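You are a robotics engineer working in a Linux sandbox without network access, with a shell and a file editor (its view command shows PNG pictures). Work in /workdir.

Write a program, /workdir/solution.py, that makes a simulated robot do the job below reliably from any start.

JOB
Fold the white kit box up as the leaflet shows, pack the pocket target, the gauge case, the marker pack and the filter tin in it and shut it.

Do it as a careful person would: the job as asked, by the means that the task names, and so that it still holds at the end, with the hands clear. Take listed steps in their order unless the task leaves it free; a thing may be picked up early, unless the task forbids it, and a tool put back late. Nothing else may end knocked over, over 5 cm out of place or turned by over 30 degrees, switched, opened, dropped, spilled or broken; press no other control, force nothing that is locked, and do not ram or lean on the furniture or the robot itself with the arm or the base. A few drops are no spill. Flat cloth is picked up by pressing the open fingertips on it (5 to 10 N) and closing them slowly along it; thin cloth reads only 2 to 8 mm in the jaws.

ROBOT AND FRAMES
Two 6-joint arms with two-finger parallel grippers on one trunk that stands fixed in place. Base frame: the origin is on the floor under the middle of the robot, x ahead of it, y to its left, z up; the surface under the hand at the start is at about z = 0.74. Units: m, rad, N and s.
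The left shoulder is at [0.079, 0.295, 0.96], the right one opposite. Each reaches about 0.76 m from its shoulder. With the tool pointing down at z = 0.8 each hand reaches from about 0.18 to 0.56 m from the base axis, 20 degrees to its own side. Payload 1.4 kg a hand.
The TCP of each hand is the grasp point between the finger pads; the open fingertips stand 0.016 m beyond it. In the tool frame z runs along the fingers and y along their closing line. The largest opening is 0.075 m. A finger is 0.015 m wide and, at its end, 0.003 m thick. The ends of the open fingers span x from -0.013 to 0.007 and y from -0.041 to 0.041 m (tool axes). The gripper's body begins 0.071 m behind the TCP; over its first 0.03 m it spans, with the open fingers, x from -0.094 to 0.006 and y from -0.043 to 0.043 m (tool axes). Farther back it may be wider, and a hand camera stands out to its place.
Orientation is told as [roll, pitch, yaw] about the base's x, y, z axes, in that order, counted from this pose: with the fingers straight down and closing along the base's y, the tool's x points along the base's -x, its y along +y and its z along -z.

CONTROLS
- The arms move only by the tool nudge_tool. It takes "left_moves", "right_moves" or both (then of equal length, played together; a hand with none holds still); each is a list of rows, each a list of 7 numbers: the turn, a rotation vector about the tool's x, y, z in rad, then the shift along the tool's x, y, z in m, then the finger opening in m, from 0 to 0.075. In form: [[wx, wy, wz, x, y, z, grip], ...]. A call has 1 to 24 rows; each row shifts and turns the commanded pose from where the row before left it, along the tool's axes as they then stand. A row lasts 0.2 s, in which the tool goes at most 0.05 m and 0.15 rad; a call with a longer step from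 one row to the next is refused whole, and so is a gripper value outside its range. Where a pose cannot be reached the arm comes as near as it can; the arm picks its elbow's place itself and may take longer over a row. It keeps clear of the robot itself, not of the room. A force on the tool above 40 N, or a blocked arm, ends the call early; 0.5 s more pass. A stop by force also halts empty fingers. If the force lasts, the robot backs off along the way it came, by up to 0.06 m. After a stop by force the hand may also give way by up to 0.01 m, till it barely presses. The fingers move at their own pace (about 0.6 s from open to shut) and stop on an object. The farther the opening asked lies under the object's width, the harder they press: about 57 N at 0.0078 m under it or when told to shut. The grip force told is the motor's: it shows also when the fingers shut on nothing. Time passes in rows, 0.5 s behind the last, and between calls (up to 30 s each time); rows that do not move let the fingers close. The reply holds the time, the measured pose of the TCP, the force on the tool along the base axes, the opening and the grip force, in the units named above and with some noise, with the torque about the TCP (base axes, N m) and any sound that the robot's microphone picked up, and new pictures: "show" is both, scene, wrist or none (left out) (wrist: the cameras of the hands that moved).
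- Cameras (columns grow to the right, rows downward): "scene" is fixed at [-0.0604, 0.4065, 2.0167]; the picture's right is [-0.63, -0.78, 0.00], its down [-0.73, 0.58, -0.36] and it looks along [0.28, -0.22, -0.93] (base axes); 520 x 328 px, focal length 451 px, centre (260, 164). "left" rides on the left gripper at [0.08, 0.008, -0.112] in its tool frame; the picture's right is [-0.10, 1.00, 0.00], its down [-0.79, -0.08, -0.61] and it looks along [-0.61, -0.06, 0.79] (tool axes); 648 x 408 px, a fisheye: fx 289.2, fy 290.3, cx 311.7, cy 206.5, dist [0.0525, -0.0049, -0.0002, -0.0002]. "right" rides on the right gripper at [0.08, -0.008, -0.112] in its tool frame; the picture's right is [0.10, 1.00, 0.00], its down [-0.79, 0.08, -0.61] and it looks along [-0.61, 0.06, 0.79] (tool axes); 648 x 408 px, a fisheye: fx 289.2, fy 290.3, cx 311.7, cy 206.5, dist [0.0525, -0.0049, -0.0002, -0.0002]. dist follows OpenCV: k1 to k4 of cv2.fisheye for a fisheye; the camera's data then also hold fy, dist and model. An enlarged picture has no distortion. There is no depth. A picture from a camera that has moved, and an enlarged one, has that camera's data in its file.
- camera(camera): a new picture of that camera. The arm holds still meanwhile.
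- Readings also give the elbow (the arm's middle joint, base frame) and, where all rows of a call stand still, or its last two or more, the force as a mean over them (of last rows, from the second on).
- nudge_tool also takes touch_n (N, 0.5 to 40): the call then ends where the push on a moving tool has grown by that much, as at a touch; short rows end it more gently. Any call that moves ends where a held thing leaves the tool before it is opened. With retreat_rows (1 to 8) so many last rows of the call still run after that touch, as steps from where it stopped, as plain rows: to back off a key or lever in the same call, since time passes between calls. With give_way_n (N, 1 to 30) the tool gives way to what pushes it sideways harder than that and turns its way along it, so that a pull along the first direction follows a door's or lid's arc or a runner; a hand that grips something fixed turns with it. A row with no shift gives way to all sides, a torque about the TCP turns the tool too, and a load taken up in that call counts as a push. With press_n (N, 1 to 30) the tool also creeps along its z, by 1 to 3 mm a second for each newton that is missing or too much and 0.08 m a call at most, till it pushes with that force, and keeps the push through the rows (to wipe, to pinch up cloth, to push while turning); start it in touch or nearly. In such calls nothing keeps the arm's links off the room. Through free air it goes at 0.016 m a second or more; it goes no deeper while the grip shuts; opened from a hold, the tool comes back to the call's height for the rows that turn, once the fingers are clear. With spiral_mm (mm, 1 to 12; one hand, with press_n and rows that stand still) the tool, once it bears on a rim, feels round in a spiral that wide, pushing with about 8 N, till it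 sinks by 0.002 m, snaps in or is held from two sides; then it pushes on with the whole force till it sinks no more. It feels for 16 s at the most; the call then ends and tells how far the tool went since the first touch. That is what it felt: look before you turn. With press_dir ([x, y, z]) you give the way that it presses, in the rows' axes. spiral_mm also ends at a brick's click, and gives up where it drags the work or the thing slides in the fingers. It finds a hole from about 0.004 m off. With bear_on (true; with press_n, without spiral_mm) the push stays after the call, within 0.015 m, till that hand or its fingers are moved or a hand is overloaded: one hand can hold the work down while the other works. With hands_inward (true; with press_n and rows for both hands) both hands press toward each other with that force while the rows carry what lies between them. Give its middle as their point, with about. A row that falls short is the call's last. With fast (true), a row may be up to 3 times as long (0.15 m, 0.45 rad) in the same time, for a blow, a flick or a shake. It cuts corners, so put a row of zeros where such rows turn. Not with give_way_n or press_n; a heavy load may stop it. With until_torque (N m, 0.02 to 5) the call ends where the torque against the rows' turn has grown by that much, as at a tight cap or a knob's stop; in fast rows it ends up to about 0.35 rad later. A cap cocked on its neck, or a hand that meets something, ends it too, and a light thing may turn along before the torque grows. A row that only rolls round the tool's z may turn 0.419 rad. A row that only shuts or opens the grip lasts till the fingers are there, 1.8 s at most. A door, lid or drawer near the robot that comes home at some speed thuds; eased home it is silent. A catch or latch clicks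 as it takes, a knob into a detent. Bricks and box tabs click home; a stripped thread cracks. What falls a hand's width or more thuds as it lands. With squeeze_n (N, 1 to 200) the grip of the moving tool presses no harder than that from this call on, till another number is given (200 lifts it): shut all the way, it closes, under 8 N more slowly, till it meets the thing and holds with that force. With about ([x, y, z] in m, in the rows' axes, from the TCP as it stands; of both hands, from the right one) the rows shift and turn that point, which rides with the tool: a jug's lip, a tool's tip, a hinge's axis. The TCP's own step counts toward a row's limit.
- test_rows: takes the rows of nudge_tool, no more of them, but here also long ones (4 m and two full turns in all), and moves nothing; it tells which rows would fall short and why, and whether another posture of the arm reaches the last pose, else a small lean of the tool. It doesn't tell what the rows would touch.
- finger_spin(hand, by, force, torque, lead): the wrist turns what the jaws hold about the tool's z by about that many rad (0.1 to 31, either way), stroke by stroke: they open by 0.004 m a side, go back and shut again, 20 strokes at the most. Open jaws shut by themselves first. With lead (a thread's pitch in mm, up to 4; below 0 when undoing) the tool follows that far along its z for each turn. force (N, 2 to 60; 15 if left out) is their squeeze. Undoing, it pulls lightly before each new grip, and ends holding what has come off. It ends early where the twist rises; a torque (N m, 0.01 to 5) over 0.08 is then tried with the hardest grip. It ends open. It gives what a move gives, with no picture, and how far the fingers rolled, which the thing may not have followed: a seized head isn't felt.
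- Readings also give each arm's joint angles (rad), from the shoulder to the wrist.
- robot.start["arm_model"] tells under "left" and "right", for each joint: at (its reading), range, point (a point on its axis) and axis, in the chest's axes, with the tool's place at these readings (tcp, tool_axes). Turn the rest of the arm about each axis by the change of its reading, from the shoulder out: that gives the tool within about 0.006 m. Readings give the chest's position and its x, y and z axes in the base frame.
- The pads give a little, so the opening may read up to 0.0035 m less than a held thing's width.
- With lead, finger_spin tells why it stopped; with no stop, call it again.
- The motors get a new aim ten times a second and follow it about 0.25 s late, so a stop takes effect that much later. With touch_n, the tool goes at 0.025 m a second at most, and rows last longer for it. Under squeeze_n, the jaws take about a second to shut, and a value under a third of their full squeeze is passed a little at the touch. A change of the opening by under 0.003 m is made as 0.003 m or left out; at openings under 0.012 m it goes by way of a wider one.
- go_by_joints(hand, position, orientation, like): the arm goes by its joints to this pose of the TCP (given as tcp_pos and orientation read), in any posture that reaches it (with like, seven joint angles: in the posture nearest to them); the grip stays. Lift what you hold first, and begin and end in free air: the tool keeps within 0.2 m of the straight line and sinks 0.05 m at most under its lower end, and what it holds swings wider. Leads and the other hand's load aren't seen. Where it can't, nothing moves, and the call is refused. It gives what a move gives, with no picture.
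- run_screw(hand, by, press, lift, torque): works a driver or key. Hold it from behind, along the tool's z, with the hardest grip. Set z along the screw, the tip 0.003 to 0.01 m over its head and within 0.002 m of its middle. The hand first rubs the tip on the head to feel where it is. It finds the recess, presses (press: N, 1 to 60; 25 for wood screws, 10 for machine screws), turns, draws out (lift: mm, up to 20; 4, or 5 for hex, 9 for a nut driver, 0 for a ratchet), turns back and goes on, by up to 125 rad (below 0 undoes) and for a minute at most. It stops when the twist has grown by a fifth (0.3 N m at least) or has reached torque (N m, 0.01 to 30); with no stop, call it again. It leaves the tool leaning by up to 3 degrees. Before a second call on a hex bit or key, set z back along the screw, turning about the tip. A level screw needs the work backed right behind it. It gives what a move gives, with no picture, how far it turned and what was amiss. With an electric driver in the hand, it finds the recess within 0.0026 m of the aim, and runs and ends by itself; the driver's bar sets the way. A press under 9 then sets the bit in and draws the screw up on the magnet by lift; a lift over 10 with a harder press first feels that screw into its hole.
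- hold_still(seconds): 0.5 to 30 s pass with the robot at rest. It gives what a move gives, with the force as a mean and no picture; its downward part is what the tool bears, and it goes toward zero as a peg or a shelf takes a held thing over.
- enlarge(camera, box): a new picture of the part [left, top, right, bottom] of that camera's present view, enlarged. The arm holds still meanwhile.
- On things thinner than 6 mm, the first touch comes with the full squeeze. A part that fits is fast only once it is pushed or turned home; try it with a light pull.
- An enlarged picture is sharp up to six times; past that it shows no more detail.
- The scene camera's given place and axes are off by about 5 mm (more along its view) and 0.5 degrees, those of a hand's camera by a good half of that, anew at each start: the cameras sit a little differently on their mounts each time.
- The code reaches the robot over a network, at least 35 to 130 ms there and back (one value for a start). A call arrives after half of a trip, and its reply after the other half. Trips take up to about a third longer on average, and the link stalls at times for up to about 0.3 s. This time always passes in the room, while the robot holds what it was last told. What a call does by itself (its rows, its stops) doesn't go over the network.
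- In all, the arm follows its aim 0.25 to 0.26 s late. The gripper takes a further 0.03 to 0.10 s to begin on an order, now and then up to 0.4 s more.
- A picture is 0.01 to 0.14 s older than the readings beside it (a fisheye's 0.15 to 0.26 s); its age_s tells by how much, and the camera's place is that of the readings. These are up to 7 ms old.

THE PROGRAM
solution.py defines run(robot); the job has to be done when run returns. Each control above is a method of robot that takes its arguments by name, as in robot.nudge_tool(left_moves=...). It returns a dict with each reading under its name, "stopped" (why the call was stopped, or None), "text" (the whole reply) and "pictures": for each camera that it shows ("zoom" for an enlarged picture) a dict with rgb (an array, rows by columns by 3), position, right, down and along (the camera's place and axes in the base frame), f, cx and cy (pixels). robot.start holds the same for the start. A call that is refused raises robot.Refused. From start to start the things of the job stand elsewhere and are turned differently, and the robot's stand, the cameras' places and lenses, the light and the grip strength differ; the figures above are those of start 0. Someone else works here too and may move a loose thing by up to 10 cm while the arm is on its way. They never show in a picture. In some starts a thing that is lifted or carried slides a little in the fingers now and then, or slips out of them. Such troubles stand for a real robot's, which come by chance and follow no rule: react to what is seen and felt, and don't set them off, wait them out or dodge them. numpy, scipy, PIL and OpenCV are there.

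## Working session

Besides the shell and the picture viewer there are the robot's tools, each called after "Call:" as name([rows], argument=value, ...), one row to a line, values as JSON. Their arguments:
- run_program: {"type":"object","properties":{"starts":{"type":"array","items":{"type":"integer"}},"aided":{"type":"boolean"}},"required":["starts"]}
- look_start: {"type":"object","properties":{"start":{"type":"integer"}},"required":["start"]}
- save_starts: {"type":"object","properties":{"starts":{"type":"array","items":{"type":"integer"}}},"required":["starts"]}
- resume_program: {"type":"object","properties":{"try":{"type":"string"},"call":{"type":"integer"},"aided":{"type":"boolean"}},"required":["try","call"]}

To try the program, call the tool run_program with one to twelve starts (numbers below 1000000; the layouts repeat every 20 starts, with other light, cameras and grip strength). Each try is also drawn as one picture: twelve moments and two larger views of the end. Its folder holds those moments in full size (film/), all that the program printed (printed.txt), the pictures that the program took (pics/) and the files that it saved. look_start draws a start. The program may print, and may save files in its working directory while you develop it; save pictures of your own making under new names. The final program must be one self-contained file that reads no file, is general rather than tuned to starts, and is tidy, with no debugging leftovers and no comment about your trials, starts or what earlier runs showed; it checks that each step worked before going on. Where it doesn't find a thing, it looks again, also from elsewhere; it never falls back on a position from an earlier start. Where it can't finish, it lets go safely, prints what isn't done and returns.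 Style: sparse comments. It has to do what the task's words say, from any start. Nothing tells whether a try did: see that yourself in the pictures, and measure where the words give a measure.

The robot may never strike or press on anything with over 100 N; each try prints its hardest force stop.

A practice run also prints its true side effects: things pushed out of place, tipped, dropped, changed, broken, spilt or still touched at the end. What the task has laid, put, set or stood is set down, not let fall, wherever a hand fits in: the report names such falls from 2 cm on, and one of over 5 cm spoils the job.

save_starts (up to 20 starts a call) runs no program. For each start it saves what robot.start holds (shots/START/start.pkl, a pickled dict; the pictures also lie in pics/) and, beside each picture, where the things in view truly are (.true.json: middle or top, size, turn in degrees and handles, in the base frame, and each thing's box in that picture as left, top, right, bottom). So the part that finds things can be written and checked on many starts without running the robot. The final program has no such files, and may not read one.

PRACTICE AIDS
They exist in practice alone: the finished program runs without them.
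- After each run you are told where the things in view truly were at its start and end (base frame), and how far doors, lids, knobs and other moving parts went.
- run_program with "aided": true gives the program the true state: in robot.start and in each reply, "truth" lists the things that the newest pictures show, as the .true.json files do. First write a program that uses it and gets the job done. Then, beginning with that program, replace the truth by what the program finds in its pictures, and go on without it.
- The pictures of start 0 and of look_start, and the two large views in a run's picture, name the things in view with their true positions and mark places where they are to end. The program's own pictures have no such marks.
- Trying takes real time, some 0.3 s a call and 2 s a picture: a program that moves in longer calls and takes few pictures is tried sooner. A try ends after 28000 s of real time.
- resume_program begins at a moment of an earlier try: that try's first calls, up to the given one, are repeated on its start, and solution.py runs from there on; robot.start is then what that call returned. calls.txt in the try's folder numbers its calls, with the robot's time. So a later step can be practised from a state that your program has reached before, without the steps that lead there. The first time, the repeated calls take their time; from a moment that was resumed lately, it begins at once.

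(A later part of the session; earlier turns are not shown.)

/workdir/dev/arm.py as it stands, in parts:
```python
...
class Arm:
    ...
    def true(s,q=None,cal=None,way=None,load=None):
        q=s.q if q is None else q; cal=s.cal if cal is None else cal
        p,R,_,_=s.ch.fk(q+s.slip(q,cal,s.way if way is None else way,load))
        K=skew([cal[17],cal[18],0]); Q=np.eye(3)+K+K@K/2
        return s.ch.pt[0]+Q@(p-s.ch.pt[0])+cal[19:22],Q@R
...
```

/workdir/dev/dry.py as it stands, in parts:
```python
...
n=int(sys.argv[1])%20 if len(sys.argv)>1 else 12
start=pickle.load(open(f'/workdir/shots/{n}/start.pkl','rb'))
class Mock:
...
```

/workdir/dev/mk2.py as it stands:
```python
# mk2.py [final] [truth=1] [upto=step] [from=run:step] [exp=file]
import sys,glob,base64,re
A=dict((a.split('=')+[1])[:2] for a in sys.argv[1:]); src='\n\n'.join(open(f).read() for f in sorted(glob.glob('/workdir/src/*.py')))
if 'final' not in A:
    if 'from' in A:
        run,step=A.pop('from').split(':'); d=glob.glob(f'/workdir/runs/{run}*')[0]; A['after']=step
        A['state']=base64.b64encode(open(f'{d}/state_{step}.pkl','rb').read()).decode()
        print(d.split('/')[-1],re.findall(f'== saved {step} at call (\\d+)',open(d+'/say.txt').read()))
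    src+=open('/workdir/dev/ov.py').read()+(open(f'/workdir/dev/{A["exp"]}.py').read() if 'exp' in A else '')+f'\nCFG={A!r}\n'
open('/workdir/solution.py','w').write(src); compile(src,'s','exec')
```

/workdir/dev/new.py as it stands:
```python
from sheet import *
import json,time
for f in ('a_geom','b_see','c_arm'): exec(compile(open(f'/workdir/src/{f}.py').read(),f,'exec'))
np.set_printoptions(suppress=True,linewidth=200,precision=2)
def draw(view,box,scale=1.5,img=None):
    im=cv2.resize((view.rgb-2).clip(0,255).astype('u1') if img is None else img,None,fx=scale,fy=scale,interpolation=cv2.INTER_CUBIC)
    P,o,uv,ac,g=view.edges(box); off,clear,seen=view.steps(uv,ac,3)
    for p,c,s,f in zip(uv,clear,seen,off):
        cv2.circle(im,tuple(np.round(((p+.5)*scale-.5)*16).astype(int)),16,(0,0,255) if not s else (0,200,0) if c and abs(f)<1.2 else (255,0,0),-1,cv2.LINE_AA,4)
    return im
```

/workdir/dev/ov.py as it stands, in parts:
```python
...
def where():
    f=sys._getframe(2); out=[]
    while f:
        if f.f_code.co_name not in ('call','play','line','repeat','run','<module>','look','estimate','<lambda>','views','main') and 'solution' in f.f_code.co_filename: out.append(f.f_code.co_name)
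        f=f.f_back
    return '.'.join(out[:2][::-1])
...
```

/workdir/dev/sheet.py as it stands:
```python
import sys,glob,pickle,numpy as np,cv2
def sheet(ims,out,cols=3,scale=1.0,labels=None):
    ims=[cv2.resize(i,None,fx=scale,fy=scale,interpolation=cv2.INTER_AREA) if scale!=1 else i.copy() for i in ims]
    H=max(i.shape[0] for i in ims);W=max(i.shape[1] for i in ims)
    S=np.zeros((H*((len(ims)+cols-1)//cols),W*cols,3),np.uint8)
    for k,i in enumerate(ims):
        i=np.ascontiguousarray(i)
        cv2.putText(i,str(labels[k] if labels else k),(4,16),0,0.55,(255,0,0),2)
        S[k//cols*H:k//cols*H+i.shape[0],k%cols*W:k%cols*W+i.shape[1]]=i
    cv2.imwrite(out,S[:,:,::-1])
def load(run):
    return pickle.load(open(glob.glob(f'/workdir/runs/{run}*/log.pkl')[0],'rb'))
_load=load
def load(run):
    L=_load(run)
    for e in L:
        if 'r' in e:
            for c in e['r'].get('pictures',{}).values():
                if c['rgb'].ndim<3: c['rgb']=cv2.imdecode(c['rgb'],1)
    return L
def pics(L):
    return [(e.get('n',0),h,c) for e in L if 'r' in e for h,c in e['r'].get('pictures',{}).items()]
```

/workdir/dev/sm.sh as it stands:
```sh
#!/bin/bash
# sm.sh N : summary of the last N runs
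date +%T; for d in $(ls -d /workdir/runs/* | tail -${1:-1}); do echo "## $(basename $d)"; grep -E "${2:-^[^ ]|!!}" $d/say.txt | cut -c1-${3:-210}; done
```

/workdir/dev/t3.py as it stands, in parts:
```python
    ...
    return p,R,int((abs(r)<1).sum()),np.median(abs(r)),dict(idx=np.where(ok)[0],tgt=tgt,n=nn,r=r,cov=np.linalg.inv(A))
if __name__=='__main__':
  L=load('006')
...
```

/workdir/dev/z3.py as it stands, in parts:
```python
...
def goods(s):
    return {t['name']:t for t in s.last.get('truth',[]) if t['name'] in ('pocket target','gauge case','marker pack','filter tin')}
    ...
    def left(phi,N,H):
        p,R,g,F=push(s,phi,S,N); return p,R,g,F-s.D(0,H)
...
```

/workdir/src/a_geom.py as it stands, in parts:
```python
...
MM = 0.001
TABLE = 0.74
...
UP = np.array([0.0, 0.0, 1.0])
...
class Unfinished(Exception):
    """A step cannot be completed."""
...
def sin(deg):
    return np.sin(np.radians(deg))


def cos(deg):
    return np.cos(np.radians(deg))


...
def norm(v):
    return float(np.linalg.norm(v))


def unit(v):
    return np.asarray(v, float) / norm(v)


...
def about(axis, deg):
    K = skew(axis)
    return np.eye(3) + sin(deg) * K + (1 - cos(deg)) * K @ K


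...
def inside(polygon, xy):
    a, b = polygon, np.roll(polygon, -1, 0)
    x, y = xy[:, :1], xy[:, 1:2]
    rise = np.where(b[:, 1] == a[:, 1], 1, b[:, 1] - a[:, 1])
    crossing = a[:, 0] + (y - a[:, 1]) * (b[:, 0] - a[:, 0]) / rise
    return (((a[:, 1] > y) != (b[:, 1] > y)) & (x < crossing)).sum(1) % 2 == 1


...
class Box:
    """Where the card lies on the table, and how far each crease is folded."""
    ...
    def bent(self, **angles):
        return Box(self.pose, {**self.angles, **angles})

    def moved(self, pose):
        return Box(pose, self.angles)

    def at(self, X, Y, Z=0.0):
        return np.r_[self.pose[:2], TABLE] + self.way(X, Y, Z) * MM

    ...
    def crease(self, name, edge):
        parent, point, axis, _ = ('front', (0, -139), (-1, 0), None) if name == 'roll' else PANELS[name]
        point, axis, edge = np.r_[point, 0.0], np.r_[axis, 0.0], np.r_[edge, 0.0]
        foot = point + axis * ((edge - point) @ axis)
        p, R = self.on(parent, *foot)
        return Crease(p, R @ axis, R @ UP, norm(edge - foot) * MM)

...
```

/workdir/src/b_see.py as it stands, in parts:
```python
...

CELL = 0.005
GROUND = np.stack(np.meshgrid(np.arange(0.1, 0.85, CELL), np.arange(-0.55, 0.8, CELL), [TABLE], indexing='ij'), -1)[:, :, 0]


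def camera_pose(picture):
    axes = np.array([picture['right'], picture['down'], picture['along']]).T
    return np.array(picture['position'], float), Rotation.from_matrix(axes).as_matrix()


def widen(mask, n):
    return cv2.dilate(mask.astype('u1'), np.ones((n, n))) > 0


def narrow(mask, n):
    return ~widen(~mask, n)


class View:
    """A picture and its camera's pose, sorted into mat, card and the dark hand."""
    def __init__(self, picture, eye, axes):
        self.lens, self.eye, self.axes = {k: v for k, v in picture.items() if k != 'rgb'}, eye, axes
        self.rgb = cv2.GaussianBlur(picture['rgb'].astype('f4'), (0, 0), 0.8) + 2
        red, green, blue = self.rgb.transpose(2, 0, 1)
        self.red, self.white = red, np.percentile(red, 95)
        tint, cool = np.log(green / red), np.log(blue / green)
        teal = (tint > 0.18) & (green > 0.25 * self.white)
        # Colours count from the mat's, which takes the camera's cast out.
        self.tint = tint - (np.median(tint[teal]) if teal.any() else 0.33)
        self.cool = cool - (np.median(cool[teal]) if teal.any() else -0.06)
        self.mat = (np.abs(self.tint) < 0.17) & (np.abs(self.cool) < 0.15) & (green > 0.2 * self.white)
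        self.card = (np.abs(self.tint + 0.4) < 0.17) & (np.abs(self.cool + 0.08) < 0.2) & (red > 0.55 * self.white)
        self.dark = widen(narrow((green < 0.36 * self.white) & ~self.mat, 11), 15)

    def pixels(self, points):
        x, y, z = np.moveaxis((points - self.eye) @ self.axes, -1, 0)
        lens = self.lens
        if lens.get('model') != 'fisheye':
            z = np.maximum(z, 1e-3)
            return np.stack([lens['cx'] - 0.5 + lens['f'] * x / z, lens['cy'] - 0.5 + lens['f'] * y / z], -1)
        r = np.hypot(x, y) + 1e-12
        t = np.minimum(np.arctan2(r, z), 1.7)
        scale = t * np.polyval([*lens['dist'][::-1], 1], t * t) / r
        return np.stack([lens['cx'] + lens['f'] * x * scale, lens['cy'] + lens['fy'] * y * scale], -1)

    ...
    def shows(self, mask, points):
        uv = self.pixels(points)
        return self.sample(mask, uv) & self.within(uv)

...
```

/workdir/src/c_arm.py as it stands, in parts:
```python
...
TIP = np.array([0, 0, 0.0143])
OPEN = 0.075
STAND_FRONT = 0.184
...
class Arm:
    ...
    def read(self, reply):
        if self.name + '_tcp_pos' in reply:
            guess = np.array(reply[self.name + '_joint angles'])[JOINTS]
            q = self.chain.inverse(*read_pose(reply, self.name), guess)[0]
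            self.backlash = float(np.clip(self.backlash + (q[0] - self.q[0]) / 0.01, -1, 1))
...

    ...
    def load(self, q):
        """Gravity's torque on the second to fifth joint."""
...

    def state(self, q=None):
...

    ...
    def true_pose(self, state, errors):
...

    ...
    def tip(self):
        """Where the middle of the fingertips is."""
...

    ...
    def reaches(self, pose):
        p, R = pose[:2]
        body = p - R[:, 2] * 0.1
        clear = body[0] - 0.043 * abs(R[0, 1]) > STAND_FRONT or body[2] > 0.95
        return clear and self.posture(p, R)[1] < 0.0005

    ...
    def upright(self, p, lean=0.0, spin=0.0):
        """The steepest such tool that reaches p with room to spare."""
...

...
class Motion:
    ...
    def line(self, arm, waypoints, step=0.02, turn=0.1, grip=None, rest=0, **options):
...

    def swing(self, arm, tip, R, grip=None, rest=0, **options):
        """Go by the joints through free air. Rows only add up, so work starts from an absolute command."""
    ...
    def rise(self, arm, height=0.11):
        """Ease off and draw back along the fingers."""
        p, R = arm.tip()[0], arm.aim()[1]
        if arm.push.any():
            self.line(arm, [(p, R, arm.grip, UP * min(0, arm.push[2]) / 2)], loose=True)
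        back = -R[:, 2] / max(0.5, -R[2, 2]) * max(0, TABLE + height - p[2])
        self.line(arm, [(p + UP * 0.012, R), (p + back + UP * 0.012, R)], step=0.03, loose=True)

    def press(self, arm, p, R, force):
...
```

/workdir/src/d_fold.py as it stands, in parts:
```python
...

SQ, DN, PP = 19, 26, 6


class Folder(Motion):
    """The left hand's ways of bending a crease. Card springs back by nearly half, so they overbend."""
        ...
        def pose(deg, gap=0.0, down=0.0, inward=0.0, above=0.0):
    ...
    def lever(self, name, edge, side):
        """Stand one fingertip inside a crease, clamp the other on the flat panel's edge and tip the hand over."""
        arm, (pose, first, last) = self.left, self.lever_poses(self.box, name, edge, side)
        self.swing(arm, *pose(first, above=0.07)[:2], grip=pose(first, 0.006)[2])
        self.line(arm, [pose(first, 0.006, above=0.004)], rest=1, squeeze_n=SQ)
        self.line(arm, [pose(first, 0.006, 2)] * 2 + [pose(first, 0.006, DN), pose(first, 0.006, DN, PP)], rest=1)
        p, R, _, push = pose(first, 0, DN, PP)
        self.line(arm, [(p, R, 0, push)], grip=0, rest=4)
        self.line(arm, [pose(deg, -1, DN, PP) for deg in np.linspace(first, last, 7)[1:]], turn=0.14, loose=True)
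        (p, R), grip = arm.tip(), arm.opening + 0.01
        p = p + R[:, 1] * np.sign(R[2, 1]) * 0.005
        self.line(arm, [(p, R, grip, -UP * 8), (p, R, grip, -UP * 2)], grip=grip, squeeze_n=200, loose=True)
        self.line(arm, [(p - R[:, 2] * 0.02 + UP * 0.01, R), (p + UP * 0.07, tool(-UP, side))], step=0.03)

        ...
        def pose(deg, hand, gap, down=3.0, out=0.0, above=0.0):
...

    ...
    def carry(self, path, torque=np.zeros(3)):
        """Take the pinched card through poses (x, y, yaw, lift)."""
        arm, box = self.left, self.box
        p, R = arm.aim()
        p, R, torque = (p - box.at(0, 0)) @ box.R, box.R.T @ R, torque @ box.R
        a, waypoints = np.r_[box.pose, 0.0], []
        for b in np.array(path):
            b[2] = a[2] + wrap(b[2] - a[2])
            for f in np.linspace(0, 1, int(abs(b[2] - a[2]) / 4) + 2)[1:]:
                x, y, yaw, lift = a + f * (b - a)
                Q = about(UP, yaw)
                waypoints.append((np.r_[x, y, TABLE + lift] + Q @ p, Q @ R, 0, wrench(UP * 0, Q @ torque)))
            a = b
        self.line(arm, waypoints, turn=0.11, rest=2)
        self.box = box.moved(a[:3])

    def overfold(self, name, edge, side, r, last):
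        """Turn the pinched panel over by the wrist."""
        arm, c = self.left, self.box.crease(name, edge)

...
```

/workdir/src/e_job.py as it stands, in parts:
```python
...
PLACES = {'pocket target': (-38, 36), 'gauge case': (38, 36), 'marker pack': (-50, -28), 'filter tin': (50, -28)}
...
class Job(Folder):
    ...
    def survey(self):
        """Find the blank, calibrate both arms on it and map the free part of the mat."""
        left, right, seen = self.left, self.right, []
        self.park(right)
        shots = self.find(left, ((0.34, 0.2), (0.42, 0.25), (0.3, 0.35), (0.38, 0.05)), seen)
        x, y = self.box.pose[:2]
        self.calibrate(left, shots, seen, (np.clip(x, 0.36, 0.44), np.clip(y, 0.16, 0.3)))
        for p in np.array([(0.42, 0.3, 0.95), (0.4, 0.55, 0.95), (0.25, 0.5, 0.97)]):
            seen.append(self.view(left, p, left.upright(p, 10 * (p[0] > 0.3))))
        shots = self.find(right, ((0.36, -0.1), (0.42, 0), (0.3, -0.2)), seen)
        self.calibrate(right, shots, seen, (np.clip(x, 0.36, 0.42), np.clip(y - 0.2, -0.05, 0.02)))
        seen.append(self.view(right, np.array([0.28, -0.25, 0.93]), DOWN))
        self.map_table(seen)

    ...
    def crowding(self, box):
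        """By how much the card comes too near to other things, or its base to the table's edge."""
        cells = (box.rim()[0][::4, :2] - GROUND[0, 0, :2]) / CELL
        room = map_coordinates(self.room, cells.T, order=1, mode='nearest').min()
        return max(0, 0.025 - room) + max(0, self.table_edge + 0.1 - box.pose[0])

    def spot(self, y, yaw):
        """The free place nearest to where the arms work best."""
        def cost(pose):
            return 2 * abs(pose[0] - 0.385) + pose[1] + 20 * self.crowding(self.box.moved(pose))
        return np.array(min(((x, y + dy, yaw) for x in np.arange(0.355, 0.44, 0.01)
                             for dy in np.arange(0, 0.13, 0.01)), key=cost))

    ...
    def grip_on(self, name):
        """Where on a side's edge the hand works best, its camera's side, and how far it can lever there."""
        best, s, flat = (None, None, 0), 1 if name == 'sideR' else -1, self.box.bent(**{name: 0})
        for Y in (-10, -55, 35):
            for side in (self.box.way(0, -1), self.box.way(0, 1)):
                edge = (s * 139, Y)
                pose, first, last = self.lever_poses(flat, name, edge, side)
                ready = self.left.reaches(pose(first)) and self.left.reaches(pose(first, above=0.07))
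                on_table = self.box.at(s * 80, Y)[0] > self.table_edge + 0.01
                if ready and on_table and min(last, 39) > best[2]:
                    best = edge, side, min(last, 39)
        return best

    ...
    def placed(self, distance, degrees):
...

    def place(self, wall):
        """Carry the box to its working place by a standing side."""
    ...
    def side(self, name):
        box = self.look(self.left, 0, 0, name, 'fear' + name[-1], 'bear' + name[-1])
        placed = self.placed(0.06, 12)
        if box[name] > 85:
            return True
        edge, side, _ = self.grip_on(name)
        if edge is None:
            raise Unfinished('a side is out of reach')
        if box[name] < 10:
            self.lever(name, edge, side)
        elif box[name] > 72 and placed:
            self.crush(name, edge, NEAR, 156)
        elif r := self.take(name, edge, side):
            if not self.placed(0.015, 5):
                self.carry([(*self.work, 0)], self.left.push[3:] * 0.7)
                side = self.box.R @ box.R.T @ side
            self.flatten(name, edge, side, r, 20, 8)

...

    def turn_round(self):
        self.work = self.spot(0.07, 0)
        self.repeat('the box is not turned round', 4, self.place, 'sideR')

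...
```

```bash
cd /workdir/src; python3 - <<'E'
s=open('d_fold.py').read()
s=s.replace("SQ, DN, PP = 19, 26, 6\n\n\n","").replace("squeeze_n=SQ","squeeze_n=19").replace("DN, PP)","26, 6)").replace("0.006, DN)","0.006, 26)")
s=s.replace('''        self.line(arm, waypoints, turn=0.11, rest=2)
        self.box = box.moved(a[:3])
''','''        self.line(arm, waypoints, turn=0.11, rest=2)
        p, *more = waypoints[-1]
        self.line(arm, [(p + (p - arm.tip()[0]) * [1, 1, 0], *more)], rest=1)
        self.line(arm, [(arm.tip()[0] * [1, 1, 0] + p * UP, *more)])
        self.box = box.moved(a[:3])
''')
open('d_fold.py','w').write(s)
s=open('c_arm.py').read()
s=s.replace('''        p, R = pose[:2]
        body = p - R[:, 2] * 0.1
        clear = body[0] - 0.043 * abs(R[0, 1]) > STAND_FRONT or body[2] > 0.95
''','''        p, R, *more = pose
        body, down = p - R[:, 2] * 0.1, -more[1][2] if len(more) > 1 else 0
        clear = body[0] - 0.043 * abs(R[0, 1]) - down * MM > STAND_FRONT or body[2] > 0.95
''')
open('c_arm.py','w').write(s)
s=open('e_job.py').read()
s=s.replace("(np.clip(x, 0.36, 0.42), np.clip(y - 0.2, -0.05, 0.02))","(0.35, np.clip(y - 0.25, -0.08, -0.03))")
s=s.replace("max(0, 0.025 - room)","max(0, 0.015 - room)").replace("np.arange(0.355, 0.44, 0.01)","np.arange(0.375, 0.44, 0.01)")
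s=s.replace("ready = self.left.reaches(pose(first)) and","ready = self.left.reaches(pose(first, 0.006, 26)) and")
s=s.replace('''        edge, side, _ = self.grip_on(name)
        if edge is None:
''','''        edge, side, _ = self.grip_on(name)
        other = 'sideL' if name == 'sideR' else 'sideR'
        if box[other] > 70 > box[name] and (edge is None or not self.placed(0.04, 10)):
            self.place(other)
            return False
        if edge is None:
''')
open('e_job.py','w').write(s)
E
cd ../dev; python3 mk2.py truth=1
```

```text
(no output)
```

Call:
run_program(starts=[0,6], aided=true)

```text
start 0: the program ran to its end; ended at 58 s after 24 calls; force stops 0; side effects: none; picture: runs/097_start0/film.png
truly, at the start (base frame, m): white kit box middle [0.345, 0.301, 0.741], turned 175.0 degrees; pocket target middle [0.293, -0.084, 0.752], turned -90.0 degrees; white kit box inside top [0.345, 0.299, 0.743], turned 175.0 degrees; gauge case middle [0.293, -0.16, 0.754], turned -90.0 degrees; marker pack middle [0.397, -0.084, 0.753], turned -90.0 degrees; filter tin middle [0.397, -0.16, 0.753], turned -90.0 degrees; kit goods tray middle [0.345, -0.122, 0.746], turned -90.0 degrees; white kit box lid flap middle [0.317, -0.016, 0.741], turned to 0.0 degrees (shut 90.0, open 0.0); white kit box back wall middle [0.335, 0.19, 0.741], turned to -0.0 degrees (shut 90.0, open 0.0); white kit box right back ear middle [0.22, 0.201, 0.741], turned to 0.0 degrees (shut 90.0, open 0.0); white kit box left back ear middle [0.45, 0.181, 0.741], turned to 0.0 degrees (shut 90.0, open 0.0); white kit box lid middle [0.326, 0.085, 0.741], turned to 0.0 degrees (shut 90.0, open 0.0); white kit box right side middle [0.229, 0.311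, 0.741], turned to 0.0 degrees (shut 90.0, open 0.0); white kit box left side middle [0.46, 0.291, 0.741], turned to 0.0 degrees (shut 90.0, open 0.0); white kit box right lid wing middle [0.221, 0.091, 0.741], turned to 0.0 degrees (shut 90.0, open 0.0); white kit box left lid wing middle [0.431, 0.073, 0.741], turned to 0.0 degrees (shut 90.0, open 0.0)
truly, at the end (base frame, m): white kit box middle [0.345, 0.301, 0.741], turned 175.0 degrees; pocket target middle [0.293, -0.084, 0.752], turned -90.0 degrees; white kit box inside top [0.345, 0.299, 0.743], turned 175.0 degrees; gauge case middle [0.293, -0.16, 0.754], turned -90.0 degrees; marker pack middle [0.397, -0.084, 0.753], turned -90.0 degrees; filter tin middle [0.397, -0.16, 0.753], turned -90.0 degrees; white kit box left lid wing middle [0.431, 0.073, 0.741], turned to 0.0 degrees (shut 90.0, open 0.0); white kit box lid middle [0.326, 0.085, 0.741], turned to 0.0 degrees (shut 90.0, open 0.0); white kit box lid flap middle [0.317, -0.016, 0.741], turned to 0.0 degrees (shut 90.0, open 0.0); white kit box left back ear middle [0.45, 0.181, 0.741], turned to 0.0 degrees (shut 90.0, open 0.0); white kit box back wall middle [0.335, 0.19, 0.741], turned to -0.0 degrees (shut 90.0, open 0.0); white kit box right lid wing middle [0.221, 0.091, 0.741], turned to 0.0 degrees (shut 90.0, open 0.0); kit goods tray middle [0.345, -0.122, 0.746], turned -90.0 degrees; white kit box right back ear middle [0.22, 0.201, 0.741], turned to 0.0 degrees (shut 90.0, open 0.0); white kit box right front ear middle [0.239, 0.423, 0.741], turned to -0.0 degrees (shut 90.0, open 0.0); kit box leaflet middle [0.628, 0.189, 0.873], turned -104.0 degrees
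truly, parts that move: white kit box lid flap turns from 90 (shut) to 0 (open) degrees: 0 at the start, 0 to 0 on the way, 0 at the end; white kit box back wall turns from 90 (shut) to 0 (open) degrees: -0 at the start, -0 to -0 on the way, -0 at the end; white kit box right back ear turns from 90 (shut) to 0 (open) degrees: 0 at the start, 0 to 0 on the way, 0 at the end; white kit box left back ear turns from 90 (shut) to 0 (open) degrees: 0 at the start, 0 to 0 on the way, 0 at the end; white kit box lid turns from 90 (shut) to 0 (open) degrees: 0 at the start, 0 to 0 on the way, 0 at the end; white kit box right side turns from 90 (shut) to 0 (open) degrees: 0 at the start, 0 to 0 on the way, 0 at the end; white kit box left side turns from 90 (shut) to 0 (open) degrees: 0 at the start, 0 to 0 on the way, 0 at the end; white kit box right lid wing turns from 90 (shut) to 0 (open) degrees: 0 at the start, 0 to 0 on the way, 0 at the end
Not done: the right hand cannot reach [0.397 0.057 0.902]

start 6: the program ran to its end; ended at 60 s after 24 calls; force stops 0; side effects: none; picture: runs/097_start6/film.png
truly, at the start (base frame, m): white kit box middle [0.522, 0.227, 0.741], turned 141.0 degrees; pocket target middle [0.443, -0.184, 0.752], turned -90.0 degrees; white kit box inside top [0.521, 0.225, 0.743], turned 141.0 degrees; gauge case middle [0.443, -0.26, 0.754], turned -90.0 degrees; marker pack middle [0.547, -0.184, 0.753], turned -90.0 degrees; filter tin middle [0.547, -0.26, 0.753], turned -90.0 degrees; white kit box right lid wing middle [0.301, 0.123, 0.741], turned to 0.0 degrees (shut 90.0, open 0.0); white kit box right back ear middle [0.363, 0.214, 0.741], turned to 0.0 degrees (shut 90.0, open 0.0); white kit box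 lid middle [0.385, 0.059, 0.741], turned to -0.0 degrees (shut 90.0, open 0.0); white kit box back wall middle [0.452, 0.141, 0.741], turned to -0.0 degrees (shut 90.0, open 0.0); white kit box lid flap middle [0.321, -0.019, 0.741], turned to 0.0 degrees (shut 90.0, open 0.0); white kit box right side middle [0.432, 0.3, 0.741], turned to 0.0 degrees (shut 90.0, open 0.0); white kit box left lid wing middle [0.465, -0.01, 0.741], turned to 0.0 degrees (shut 90.0, open 0.0); white kit box left back ear middle [0.542, 0.068, 0.741], turned to 0.0 degrees (shut 90.0, open 0.0); white kit box left side middle [0.612, 0.154, 0.741], turned to 0.0 degrees (shut 90.0, open 0.0); white kit box right front ear middle [0.503, 0.387, 0.741], turned to -0.0 degrees (shut 90.0, open 0.0)
truly, at the end (base frame, m): white kit box middle [0.522, 0.227, 0.741], turned 141.0 degrees; pocket target middle [0.443, -0.184, 0.752], turned -90.0 degrees; white kit box inside top [0.521, 0.225, 0.743], turned 141.0 degrees; gauge case middle [0.443, -0.26, 0.754], turned -90.0 degrees; marker pack middle [0.547, -0.184, 0.753], turned -90.0 degrees; white kit box lid middle [0.385, 0.059, 0.741], turned to -0.0 degrees (shut 90.0, open 0.0); white kit box back wall middle [0.452, 0.141, 0.741], turned to -0.0 degrees (shut 90.0, open 0.0); white kit box right lid wing middle [0.301, 0.123, 0.741], turned to 0.0 degrees (shut 90.0, open 0.0); white kit box left lid wing middle [0.465, -0.01, 0.741], turned to 0.0 degrees (shut 90.0, open 0.0); white kit box lid flap middle [0.321, -0.019, 0.741], turned to 0.0 degrees (shut 90.0, open 0.0); white kit box right back ear middle [0.363, 0.214, 0.741], turned to 0.0 degrees (shut 90.0, open 0.0); white kit box left back ear middle [0.542,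 0.068, 0.741], turned to 0.0 degrees (shut 90.0, open 0.0); white kit box right side middle [0.432, 0.3, 0.741], turned to 0.0 degrees (shut 90.0, open 0.0); white kit box left side middle [0.612, 0.154, 0.741], turned to 0.0 degrees (shut 90.0, open 0.0); kit goods tray middle [0.495, -0.222, 0.746], turned -90.0 degrees; white kit box front wall middle [0.592, 0.313, 0.741], turned to -0.0 degrees (shut 90.0, open 0.0)
truly, parts that move: white kit box right lid wing turns from 90 (shut) to 0 (open) degrees: 0 at the start, 0 to 0 on the way, 0 at the end; white kit box right back ear turns from 90 (shut) to 0 (open) degrees: 0 at the start, 0 to 0 on the way, 0 at the end; white kit box lid turns from 90 (shut) to 0 (open) degrees: -0 at the start, -0 to -0 on the way, -0 at the end; white kit box back wall turns from 90 (shut) to 0 (open) degrees: -0 at the start, -0 to -0 on the way, -0 at the end; white kit box lid flap turns from 90 (shut) to 0 (open) degrees: 0 at the start, 0 to 0 on the way, 0 at the end; white kit box right side turns from 90 (shut) to 0 (open) degrees: 0 at the start, 0 to 0 on the way, 0 at the end; white kit box left lid wing turns from 90 (shut) to 0 (open) degrees: 0 at the start, 0 to 0 on the way, 0 at the end; white kit box left back ear turns from 90 (shut) to 0 (open) degrees: 0 at the start, 0 to 0 on the way, 0 at the end
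Not done: the right hand cannot reach [0.398 0.059 0.902]
```

```bash
cd /workdir/dev; ./sm.sh 2 "^[^ ]" 170 | head -120
```

```text
05:52:39
## 097_start0
END FAILED 22 Fault('the right hand cannot reach [0.397 0.057 0.902]') ['survey', 'calibrate', 'rise', 'line', 'plan']
FAULT 22  the right hand cannot reach [0.397 0.057 0.902] ['survey', 'calibrate', 'rise', 'line']
## 097_start6
END FAILED 22 Fault('the right hand cannot reach [0.398 0.059 0.902]') ['survey', 'calibrate', 'rise', 'line', 'plan']
FAULT 22  the right hand cannot reach [0.398 0.059 0.902] ['survey', 'calibrate', 'rise', 'line']
```

```bash
cd /workdir/src; python3 - <<'E'
s=open('c_arm.py').read()
s=s.replace('''        back = -R[:, 2] / max(0.5, -R[2, 2]) * max(0, TABLE + height - p[2])
        self.line(arm, [(p + UP * 0.012, R), (p + back + UP * 0.012, R)], step=0.03, loose=True)
''','''        top = p + UP * 0.012 - R[:, 2] / max(0.5, -R[2, 2]) * max(0, TABLE + height - p[2])
        ways = [(top + d * unit((arm.base - p) * [1, 1, 0]), R) for d in (0, 0.03, -0.03, 0.06, 0.1)]
        self.line(arm, [(p + UP * 0.012, R), next(filter(arm.reaches, ways), ways[0])], step=0.03, loose=True)
''')
open('c_arm.py','w').write(s)
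E
cat > ../dev/dry2.py <<'E'
# dry run: perfect arms, scripted card; finds reach faults
import sys,glob,pickle,json,traceback
for f in sorted(glob.glob('/workdir/src/*.py')): exec(compile(open(f).read(),f,'exec'))
np.set_printoptions(suppress=True,precision=3)
class R0:
    Refused=KeyError
class Dry(Job):
    n=0; pics=0
    def call(s,control,**k):
        s.n+=1; s.pics+='show' in k; s.reply=dict(stopped=None,text='',time_s=s.n,pictures={}); return s.reply
    def play(s,plans,**k):
        Job.play(s,plans,**k)
        for a in plans:
            a.q=a.goal; a.opening=max(a.grip,.002)
            for q,g,F in plans[a]:
                p,R=a.true_pose(a.state(q),a.errors); p=p+R@TIP
                for m in (0,):
                    body=p-R[:,2]*.1
                    if body[2]<.95 and body[0]-.043*abs(R[0,1])+min(0,F[2])*MM*.7<STAND_FRONT-.003: s.note('BODY',a.name,np.round(p,3)); break
    def note(s,*a):
        w='.'.join(f.name for f in traceback.extract_stack()[3:-2] if f.name not in('repeat','line','play','<module>','go'))
        if (a[0],w) not in s.seen: s.seen.add((a[0],w)); print('   ',*a,w)
    def recover(s,f):
        print('    FAULT',f,[x.name for x in traceback.extract_tb(f.__traceback__)][1:4],np.round(s.box.pose,3)); s.faults+=1
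        if s.faults>2: raise Unfinished('faults')
        Job.recover(s,f)
    def view(s,arm,tip=None,R=None,grip=OPEN):
        if tip is not None: s.swing(arm,tip,R,grip=grip,rest=1,show='wrist')
    def views(s,*a,**k):
        v=Job.views(s,*a,**k)
        if len(v)<2: s.note('VIEWS',len(v))
        return v
    def estimate(s,*a,**k): return s.box
    def find(s,arm,places,seen): s.view(arm,np.r_[places[0],.96],arm.upright(np.r_[places[0],.96])); return [0]
    def learn(s,view,shots,spans): shots.append(0); return True
    def map_table(s,v):
        x,y=GROUND[...,0],GROUND[...,1]; t=s.tray
        free=~((abs(x-t[0])<.115)&(abs(y-t[1])<.085))&~((x>t[0]+.145+.25*(y-t[1]-.12))&(y>t[1]+.1)&(y<t[1]+.55))
        s.table_edge=t[0]-.19; s.room=distance_transform_edt(free)*CELL
    def spy(s,name): return s.goods[name].copy()
    def set(s,**k): s.box=s.box.bent(**k)
    def jog(s,d=.006,a=1.5): s.box=s.box.moved(s.box.pose+s.rng.normal(size=3)*[d,d,a])
    def lever(s,n,*a): Job.lever(s,n,*a); s.set(**{'inner' if n=='roll' else n:14}); s.jog(.003)
    def flatten(s,n,e,*a):
        Job.flatten(s,n,e,*a); s.set(**{n:78 if 'side' in n else 97}); s.box=s.box.moved(s.box.pose-s.box.crease(n,e).out*.03*('side' in n)); s.jog()
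    def crush(s,n,*a): Job.crush(s,n,*a); s.set(**{n:92,'fear'+n[-1]:-38,'bear'+n[-1]:-38})
    def carry(s,*a): Job.carry(s,*a); s.jog(.003,1)
    def swing_ear(s,n,*a): Job.swing_ear(s,n,*a); s.set(**{n:88})
    def raise_front(s,*a): Job.raise_front(s,*a); s.set(front=48,top=20,inner=35)
    def seat_tabs(s,*a): Job.seat_tabs(s,*a); s.set(front=90,top=82,inner=98)
    def overfold(s,n,*a): Job.overfold(s,n,*a); s.set(**{n:66})
    def lift_lid(s): Job.lift_lid(s); s.set(back=38,lid=10)
    def tuck_flap(s): Job.tuck_flap(s); s.set(back=88,lid=94,flap=85)
    def put(s,name):
        if Job.put(s,name): return True
        s.goods[name]=s.box.at(*PLACES[name],10)
def go(n,upto):
    r=R0(); r.start=pickle.load(open(f'/workdir/shots/{n}/start.pkl','rb')); s=Dry(r); s.rng=np.random.default_rng(n); s.seen=set(); s.faults=0
    T={}
    for f in glob.glob(f'/workdir/shots/{n}/**/*.true.json',recursive=True):
        t=json.load(open(f)); T.update({x['name']:x for x in (t if isinstance(t,list) else t['things'])})
    b=T['white kit box']; s.box=Box([*b['centre'][:2],b['yaw']]); s.tray=np.array(T['kit goods tray']['centre'])
    s.goods={k:s.tray+[x*.052,y*.038,0] for k,(x,y) in zip(PLACES,((-1,1),(-1,-1),(1,1),(1,-1)))}
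    for a in s.arms: a.errors[:6]=s.rng.normal(size=6)*[.01,.02,.02,.04,.04,.04]
    print(n,s.box.pose)
    try:
        for st in Job.STEPS:
            getattr(s,st.__name__)()
            if st.__name__ in('sides','turn_round'): print('    work',s.work)
            if st.__name__==upto: break
        print('    ok',s.n,s.pics)
    except (Fault,Unfinished) as e: print('    FAILED',repr(e),[x.name for x in traceback.extract_tb(e.__traceback__)][1:5])
if __name__=='__main__':
    for n in sys.argv[2:]: go(int(n),sys.argv[1])
E
cd ../dev; time ./py dry2.py shut 0 6 13
```

```text
0 [  0.345   0.301 175.   ]
    work [  0.375   0.37  180.   ]
    work [0.385 0.09  0.   ]
    FAULT the right hand cannot reach [0.435 0.144 0.813] ['put', 'put', 'line'] [0.402 0.103 7.913]
    FAULT the right hand cannot reach [0.435 0.144 0.813] ['put', 'put', 'line'] [0.402 0.103 7.913]
    FAULT the right hand cannot reach [0.435 0.144 0.813] ['put', 'put', 'line'] [0.402 0.103 7.913]
    FAILED Unfinished('faults') ['pack', 'repeat', 'recover']Traceback (most recent call last):
  File "/workdir/dev/dry2.py", line 74, in <module>
    for n in sys.argv[2:]: go(int(n),sys.argv[1])
                           ~~^^^^^^^^^^^^^^^^^^^^
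  File "/workdir/dev/dry2.py", line 62, in go
    b=T['white kit box']; s.box=Box([*b['centre'][:2],b['yaw']]); s.tray=np.array(T['kit goods tray']['centre'])
                                                                                  ~^^^^^^^^^^^^^^^^^^
KeyError: 'kit goods tray'

real	0m7.753s
user	0m7.563s
sys	0m0.116s
```

```bash
cd /workdir/dev; cat > /tmp/k3.py <<'E'
from new import *
import pickle,glob
ims=[]
for n in range(20):
    st=pickle.load(open(f'/workdir/shots/{n}/start.pkl','rb')); ims.append(st['pictures']['right']['rgb'])
out=np.vstack([np.hstack([cv2.resize(ims[i*4+j][0:300,60:560],None,fx=.7,fy=.7,interpolation=cv2.INTER_AREA) for j in range(4)]) for i in range(5)])
cv2.imwrite('/workdir/pics/a.png',out[:,:,::-1])
E
./py /tmp/k3.py; ls ../runs/086_start13/pics | tail -30 | tr '\n' ' '; ls ../runs/08[0-5]*/pics | grep -c right
```

```text
428_scene.json 428_scene.png 430_scene.json 430_scene.png 432_scene.json 432_scene.png 434_scene.json 434_scene.png 436_scene.json 436_scene.png 438_scene.json 438_scene.png 440_scene.json 440_scene.png 442_scene.json 442_scene.png 444_scene.json 444_scene.png 446_scene.json 446_scene.png 448_scene.json 448_scene.png 450_scene.json 450_scene.png 454_scene.json 454_scene.png 457_scene.json 457_scene.png 458_zoom.json 458_zoom.png 36
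```

View /workdir/pics/a.png

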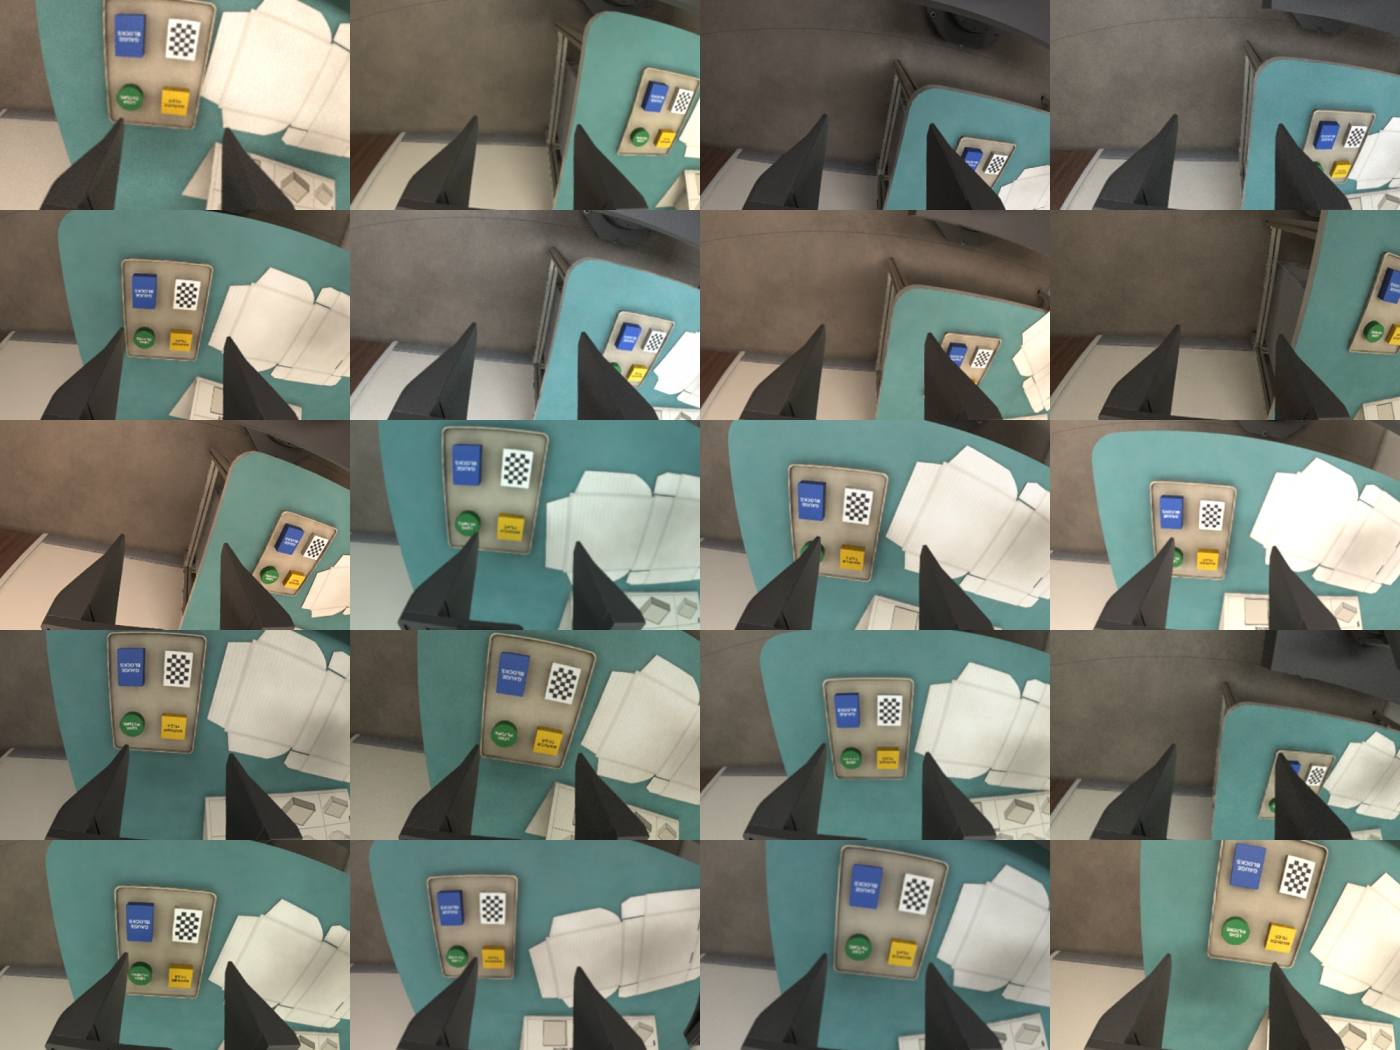

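```bash
cd /workdir/dev; for d in ../runs/08[0-5]*; do echo $d $(ls $d/pics | grep -c right.png); done; d=$(for d in ../runs/08[0-5]*; do echo $(ls $d/pics | grep -c right.png) $d; done | sort -n | tail -1 | cut -d' ' -f2); ls $d/pics | grep right.png | tr '\n' ' '; python3 - <<E
import cv2,glob,numpy as np
fs=sorted(glob.glob('$d/pics/*right.png'))[-12:]
ims=[cv2.imread(f)[40:340,120:520] for f in fs][:6]
while len(ims)<6: ims.append(ims[0]*0)
cv2.imwrite('/workdir/pics/a.png',np.vstack([np.hstack(ims[:3]),np.hstack(ims[3:6])]))
E
```

```text
../runs/080_start13 4
../runs/081_start13 0
../runs/082_start13 0
../runs/083_start13 0
../runs/084_start13 0
../runs/085_start13 14
372_right.png 373_right.png 374_right.png 375_right.png 376_right.png 382_right.png 383_right.png 384_right.png 391_right.png 392_right.png 393_right.png 399_right.png 400_right.png 401_right.png 
```

View /workdir/pics/a.png

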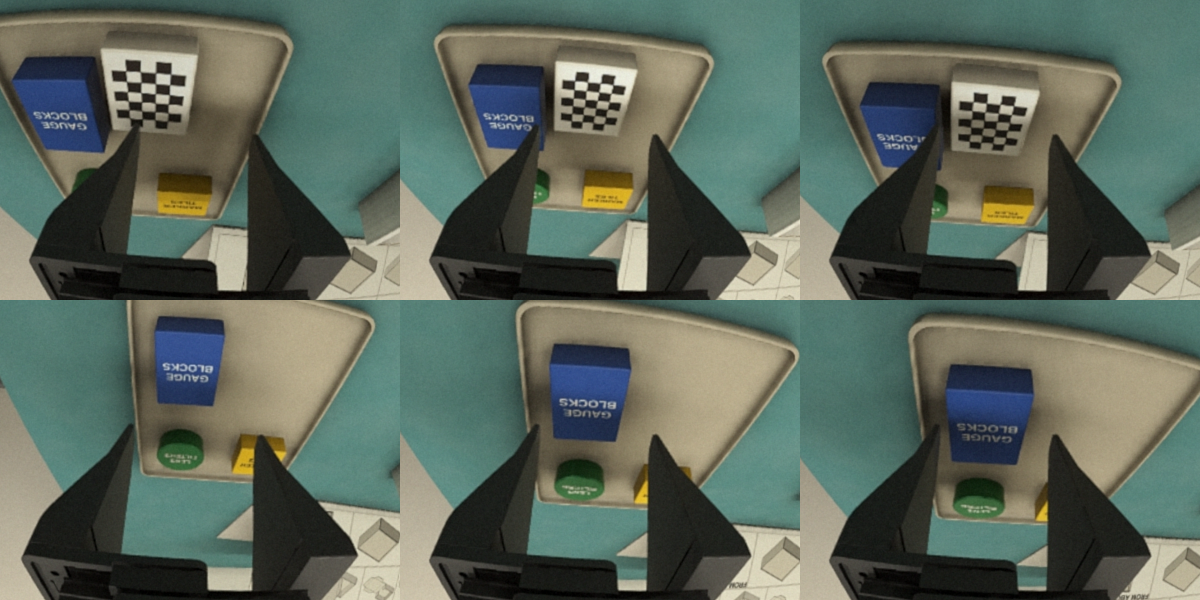

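```bash
cd /workdir/src; python3 - <<'E'
s=open('b_see.py').read()
s=s.replace("teal = (tint > 0.18) & (green > 0.25 * self.white)","teal = (tint > 0.18) & (np.abs(cool + 0.06) < 0.3) & (green > 0.25 * self.white)")
s+='''

# name: (length, width and height, its place in the box); a lane stays free for a finger to hold the base down
GOODS = {'pocket target': ((58, 44, 16), (-38, 36)), 'gauge case': ((62, 42, 20), (38, 36)),
         'marker pack': ((44, 44, 18), (-50, -28)), 'filter tin': ((45, 45, 19), (50, -28))}


class Good:
    """One of the goods, lying flat with the middle of its underside at `foot`."""

    def __init__(self, name, foot, yaw):
        self.name, self.foot, self.yaw, self.R = name, foot, yaw, about(UP, yaw)
        self.size = np.array(GOODS[name][0]) * MM
        ring = np.c_[cos(np.arange(0, 360, 5)), sin(np.arange(0, 360, 5)), np.zeros(72)]
        if name != 'filter tin':
            ring /= np.abs(ring).max(1)[:, None]
        self.outline = foot + (ring * self.size / 2) @ self.R.T

    def gap(self, points):
        distance = np.linalg.norm(points[:, None, :2] - self.outline[:, :2], axis=-1).min(1)
        return np.where(inside(self.outline[:, :2], points), -distance, distance).min()

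    def stencil(self, eye, n):
        """How it should look from the eye on a 1 mm grid at the height of its top: 1 on its colour, -1 beside it."""
        top = self.foot + UP * self.size[2]
        if self.name == 'pocket target':
            xy = (np.mgrid[-n:n + 1, -n:n + 1].T.swapaxes(0, 1) @ self.R[:2, :2]) / CHECKER
            black = (np.abs(xy) < (3.5, 2.5)).all(-1) & (np.round(xy).sum(-1) % 2 == 1)
            return (2 * black - 1) * (np.abs(xy) < (4, 3)).all(-1)
        seen = eye + (self.outline - eye) * (eye[2] - top[2]) / (eye[2] - self.foot[2])
        cells = (np.r_[self.outline, seen] - top)[:, 1::-1] / MM + n
        shape = cv2.fillConvexPoly(np.zeros((2 * n + 1,) * 2, 'u1'), cv2.convexHull((cells * 16).astype('i4')), 1, shift=4) > 0
        return 2 * shape - widen(shape, 13).astype(int)


def find_good(view, name):
    """The good where its stencil best matches its colour, or None."""
    mask, n, best = view.colour(name), 52, (0.62, None)
    hidden = view.dark & ~widen(mask, 3)
    plane = GROUND + UP * 0.02
    cover = cv2.blur((view.shows(mask, plane) & (np.linalg.norm(plane - view.eye, axis=-1) < 0.45)).astype('f4'), (9, 9))
    for _ in range(3):
        i = np.unravel_index(cover.argmax(), cover.shape)
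        if cover[i] < 0.2 or best[1]:
            break
        cover[np.linalg.norm(GROUND - GROUND[i], axis=-1) < 0.05] = 0
        for floor in (0.003, 0.021):
            height = GOODS[name][0][2] * MM
            middle = view.eye + (plane[i] - view.eye) * (view.eye[2] - TABLE - floor - height) / (view.eye[2] - plane[i][2])
            grid = middle + np.mgrid[-70:71, -70:71, 0:1][..., 0].transpose(1, 2, 0) * MM
            image = (2.0 * view.shows(mask, grid) - 1) * view.shows(~hidden, grid)
            for yaw in range(0, 1 if name == 'filter tin' else 180, 3):
                stencil = Good(name, middle - UP * height, yaw).stencil(view.eye, n)
                match = cv2.matchTemplate(image.astype('f4'), stencil.astype('f4'), cv2.TM_CCORR) / np.abs(stencil).sum()
                j = np.unravel_index(match.argmax(), match.shape)
                if match[j] - 2 * floor > best[0]:
                    best = match[j] - 2 * floor, Good(name, grid[j[0] + n, j[1] + n] - UP * height, yaw)
    return best
'''
s=s.replace('''    def pixels(self, points):''','''    def colour(self, name):
        tint, cool = self.tint, self.cool
        if name == 'pocket target':
            paper = np.where((np.abs(tint + 0.36) < 0.2) & (np.abs(cool + 0.05) < 0.25), self.red, 0)
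            return (self.red < 0.5 * cv2.morphologyEx(paper, cv2.MORPH_CLOSE, np.ones((21, 21)))) & (np.abs(cool) < 0.4)
        mask = {'gauge case': cool > 0.35, 'marker pack': (cool < -0.7) & (tint < -0.3),
                'filter tin': (cool < -0.28) & (tint > 0)}[name]
        return narrow(widen(widen(narrow(mask, 3), 3), 9), 9)

    def pixels(self, points):''').replace("CELL = 0.005\n","CELL = 0.005\nCHECKER = 7.0\n")
open('b_see.py','w').write(s)
E
cat > /tmp/k4.py <<'E'
from new import *
import pickle,glob
ims=[]
for n in range(20):
    st=pickle.load(open(f'/workdir/shots/{n}/start.pkl','rb')); p=st['pictures']['right']
    v=View(p,*camera_pose(p)); im=p['rgb']//3
    for k,c in zip(GOODS,((255,255,255),(0,0,255),(255,255,0),(0,255,0))): im[v.colour(k)]=c
    ims.append(im); t=time.time(); R=[find_good(v,k) for k in GOODS]
    print(n,' '.join(f'{s:.2f} {np.round(g.foot*1e3).astype(int)} {g.yaw}' if g else '-' for s,g in R),round(time.time()-t,1))
out=np.vstack([np.hstack([cv2.resize(ims[i*4+j][0:300,60:560],None,fx=.7,fy=.7,interpolation=cv2.INTER_AREA) for j in range(4)]) for i in range(5)])
cv2.imwrite('/workdir/pics/a.png',out[:,:,::-1])
E
cd ../dev; ./py /tmp/k4.py
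```

```text
0 - 0.74 [ 285 -161  743] 0 0.84 [389 -84 743] 87 - 0.4
1 - - - - 0.5
2 - - - - 0.0
3 - 0.76 [ 376 -252  743] 15 - - 0.2
4 - 0.72 [ 389 -259  743] 0 0.83 [ 488 -183  743] 3 0.70 [ 487 -259  743] 0 1.0
5 - - - - 0.0
6 - - - - 0.0
7 - 0.63 [ 331 -176  743] 177 - - 0.2
8 - - - - 0.3
9 - 0.66 [ 336 -258  743] 174 0.80 [ 440 -185  743] 84 - 1.0
10 - 0.70 [ 393 -363  743] 171 0.90 [ 503 -291  743] 0 - 1.0
11 - 0.70 [ 405 -323  743] 0 0.85 [ 513 -247  743] 3 - 1.0
12 0.62 [ 290 -224  743] 3 0.70 [ 298 -300  743] 0 0.87 [ 402 -221  743] 3 - 0.8
13 - 0.73 [ 340 -295  743] 0 0.85 [ 449 -227  743] 87 - 0.7
14 - 0.65 [ 350 -300  743] 3 0.85 [ 448 -214  743] 9 - 0.4
15 - - - - 0.0
16 - 0.74 [ 340 -309  743] 0 0.85 [ 441 -232  743] 3 - 0.7
17 - 0.70 [ 343 -370  743] 9 0.81 [ 440 -290  743] 90 0.64 [ 442 -365  743] 0 1.0
18 - 0.74 [ 291 -255  743] 0 0.85 [ 401 -183  743] 0 - 0.4
19 - 0.69 [ 302 -365  743] 177 0.82 [ 409 -293  743] 0 - 0.4
```

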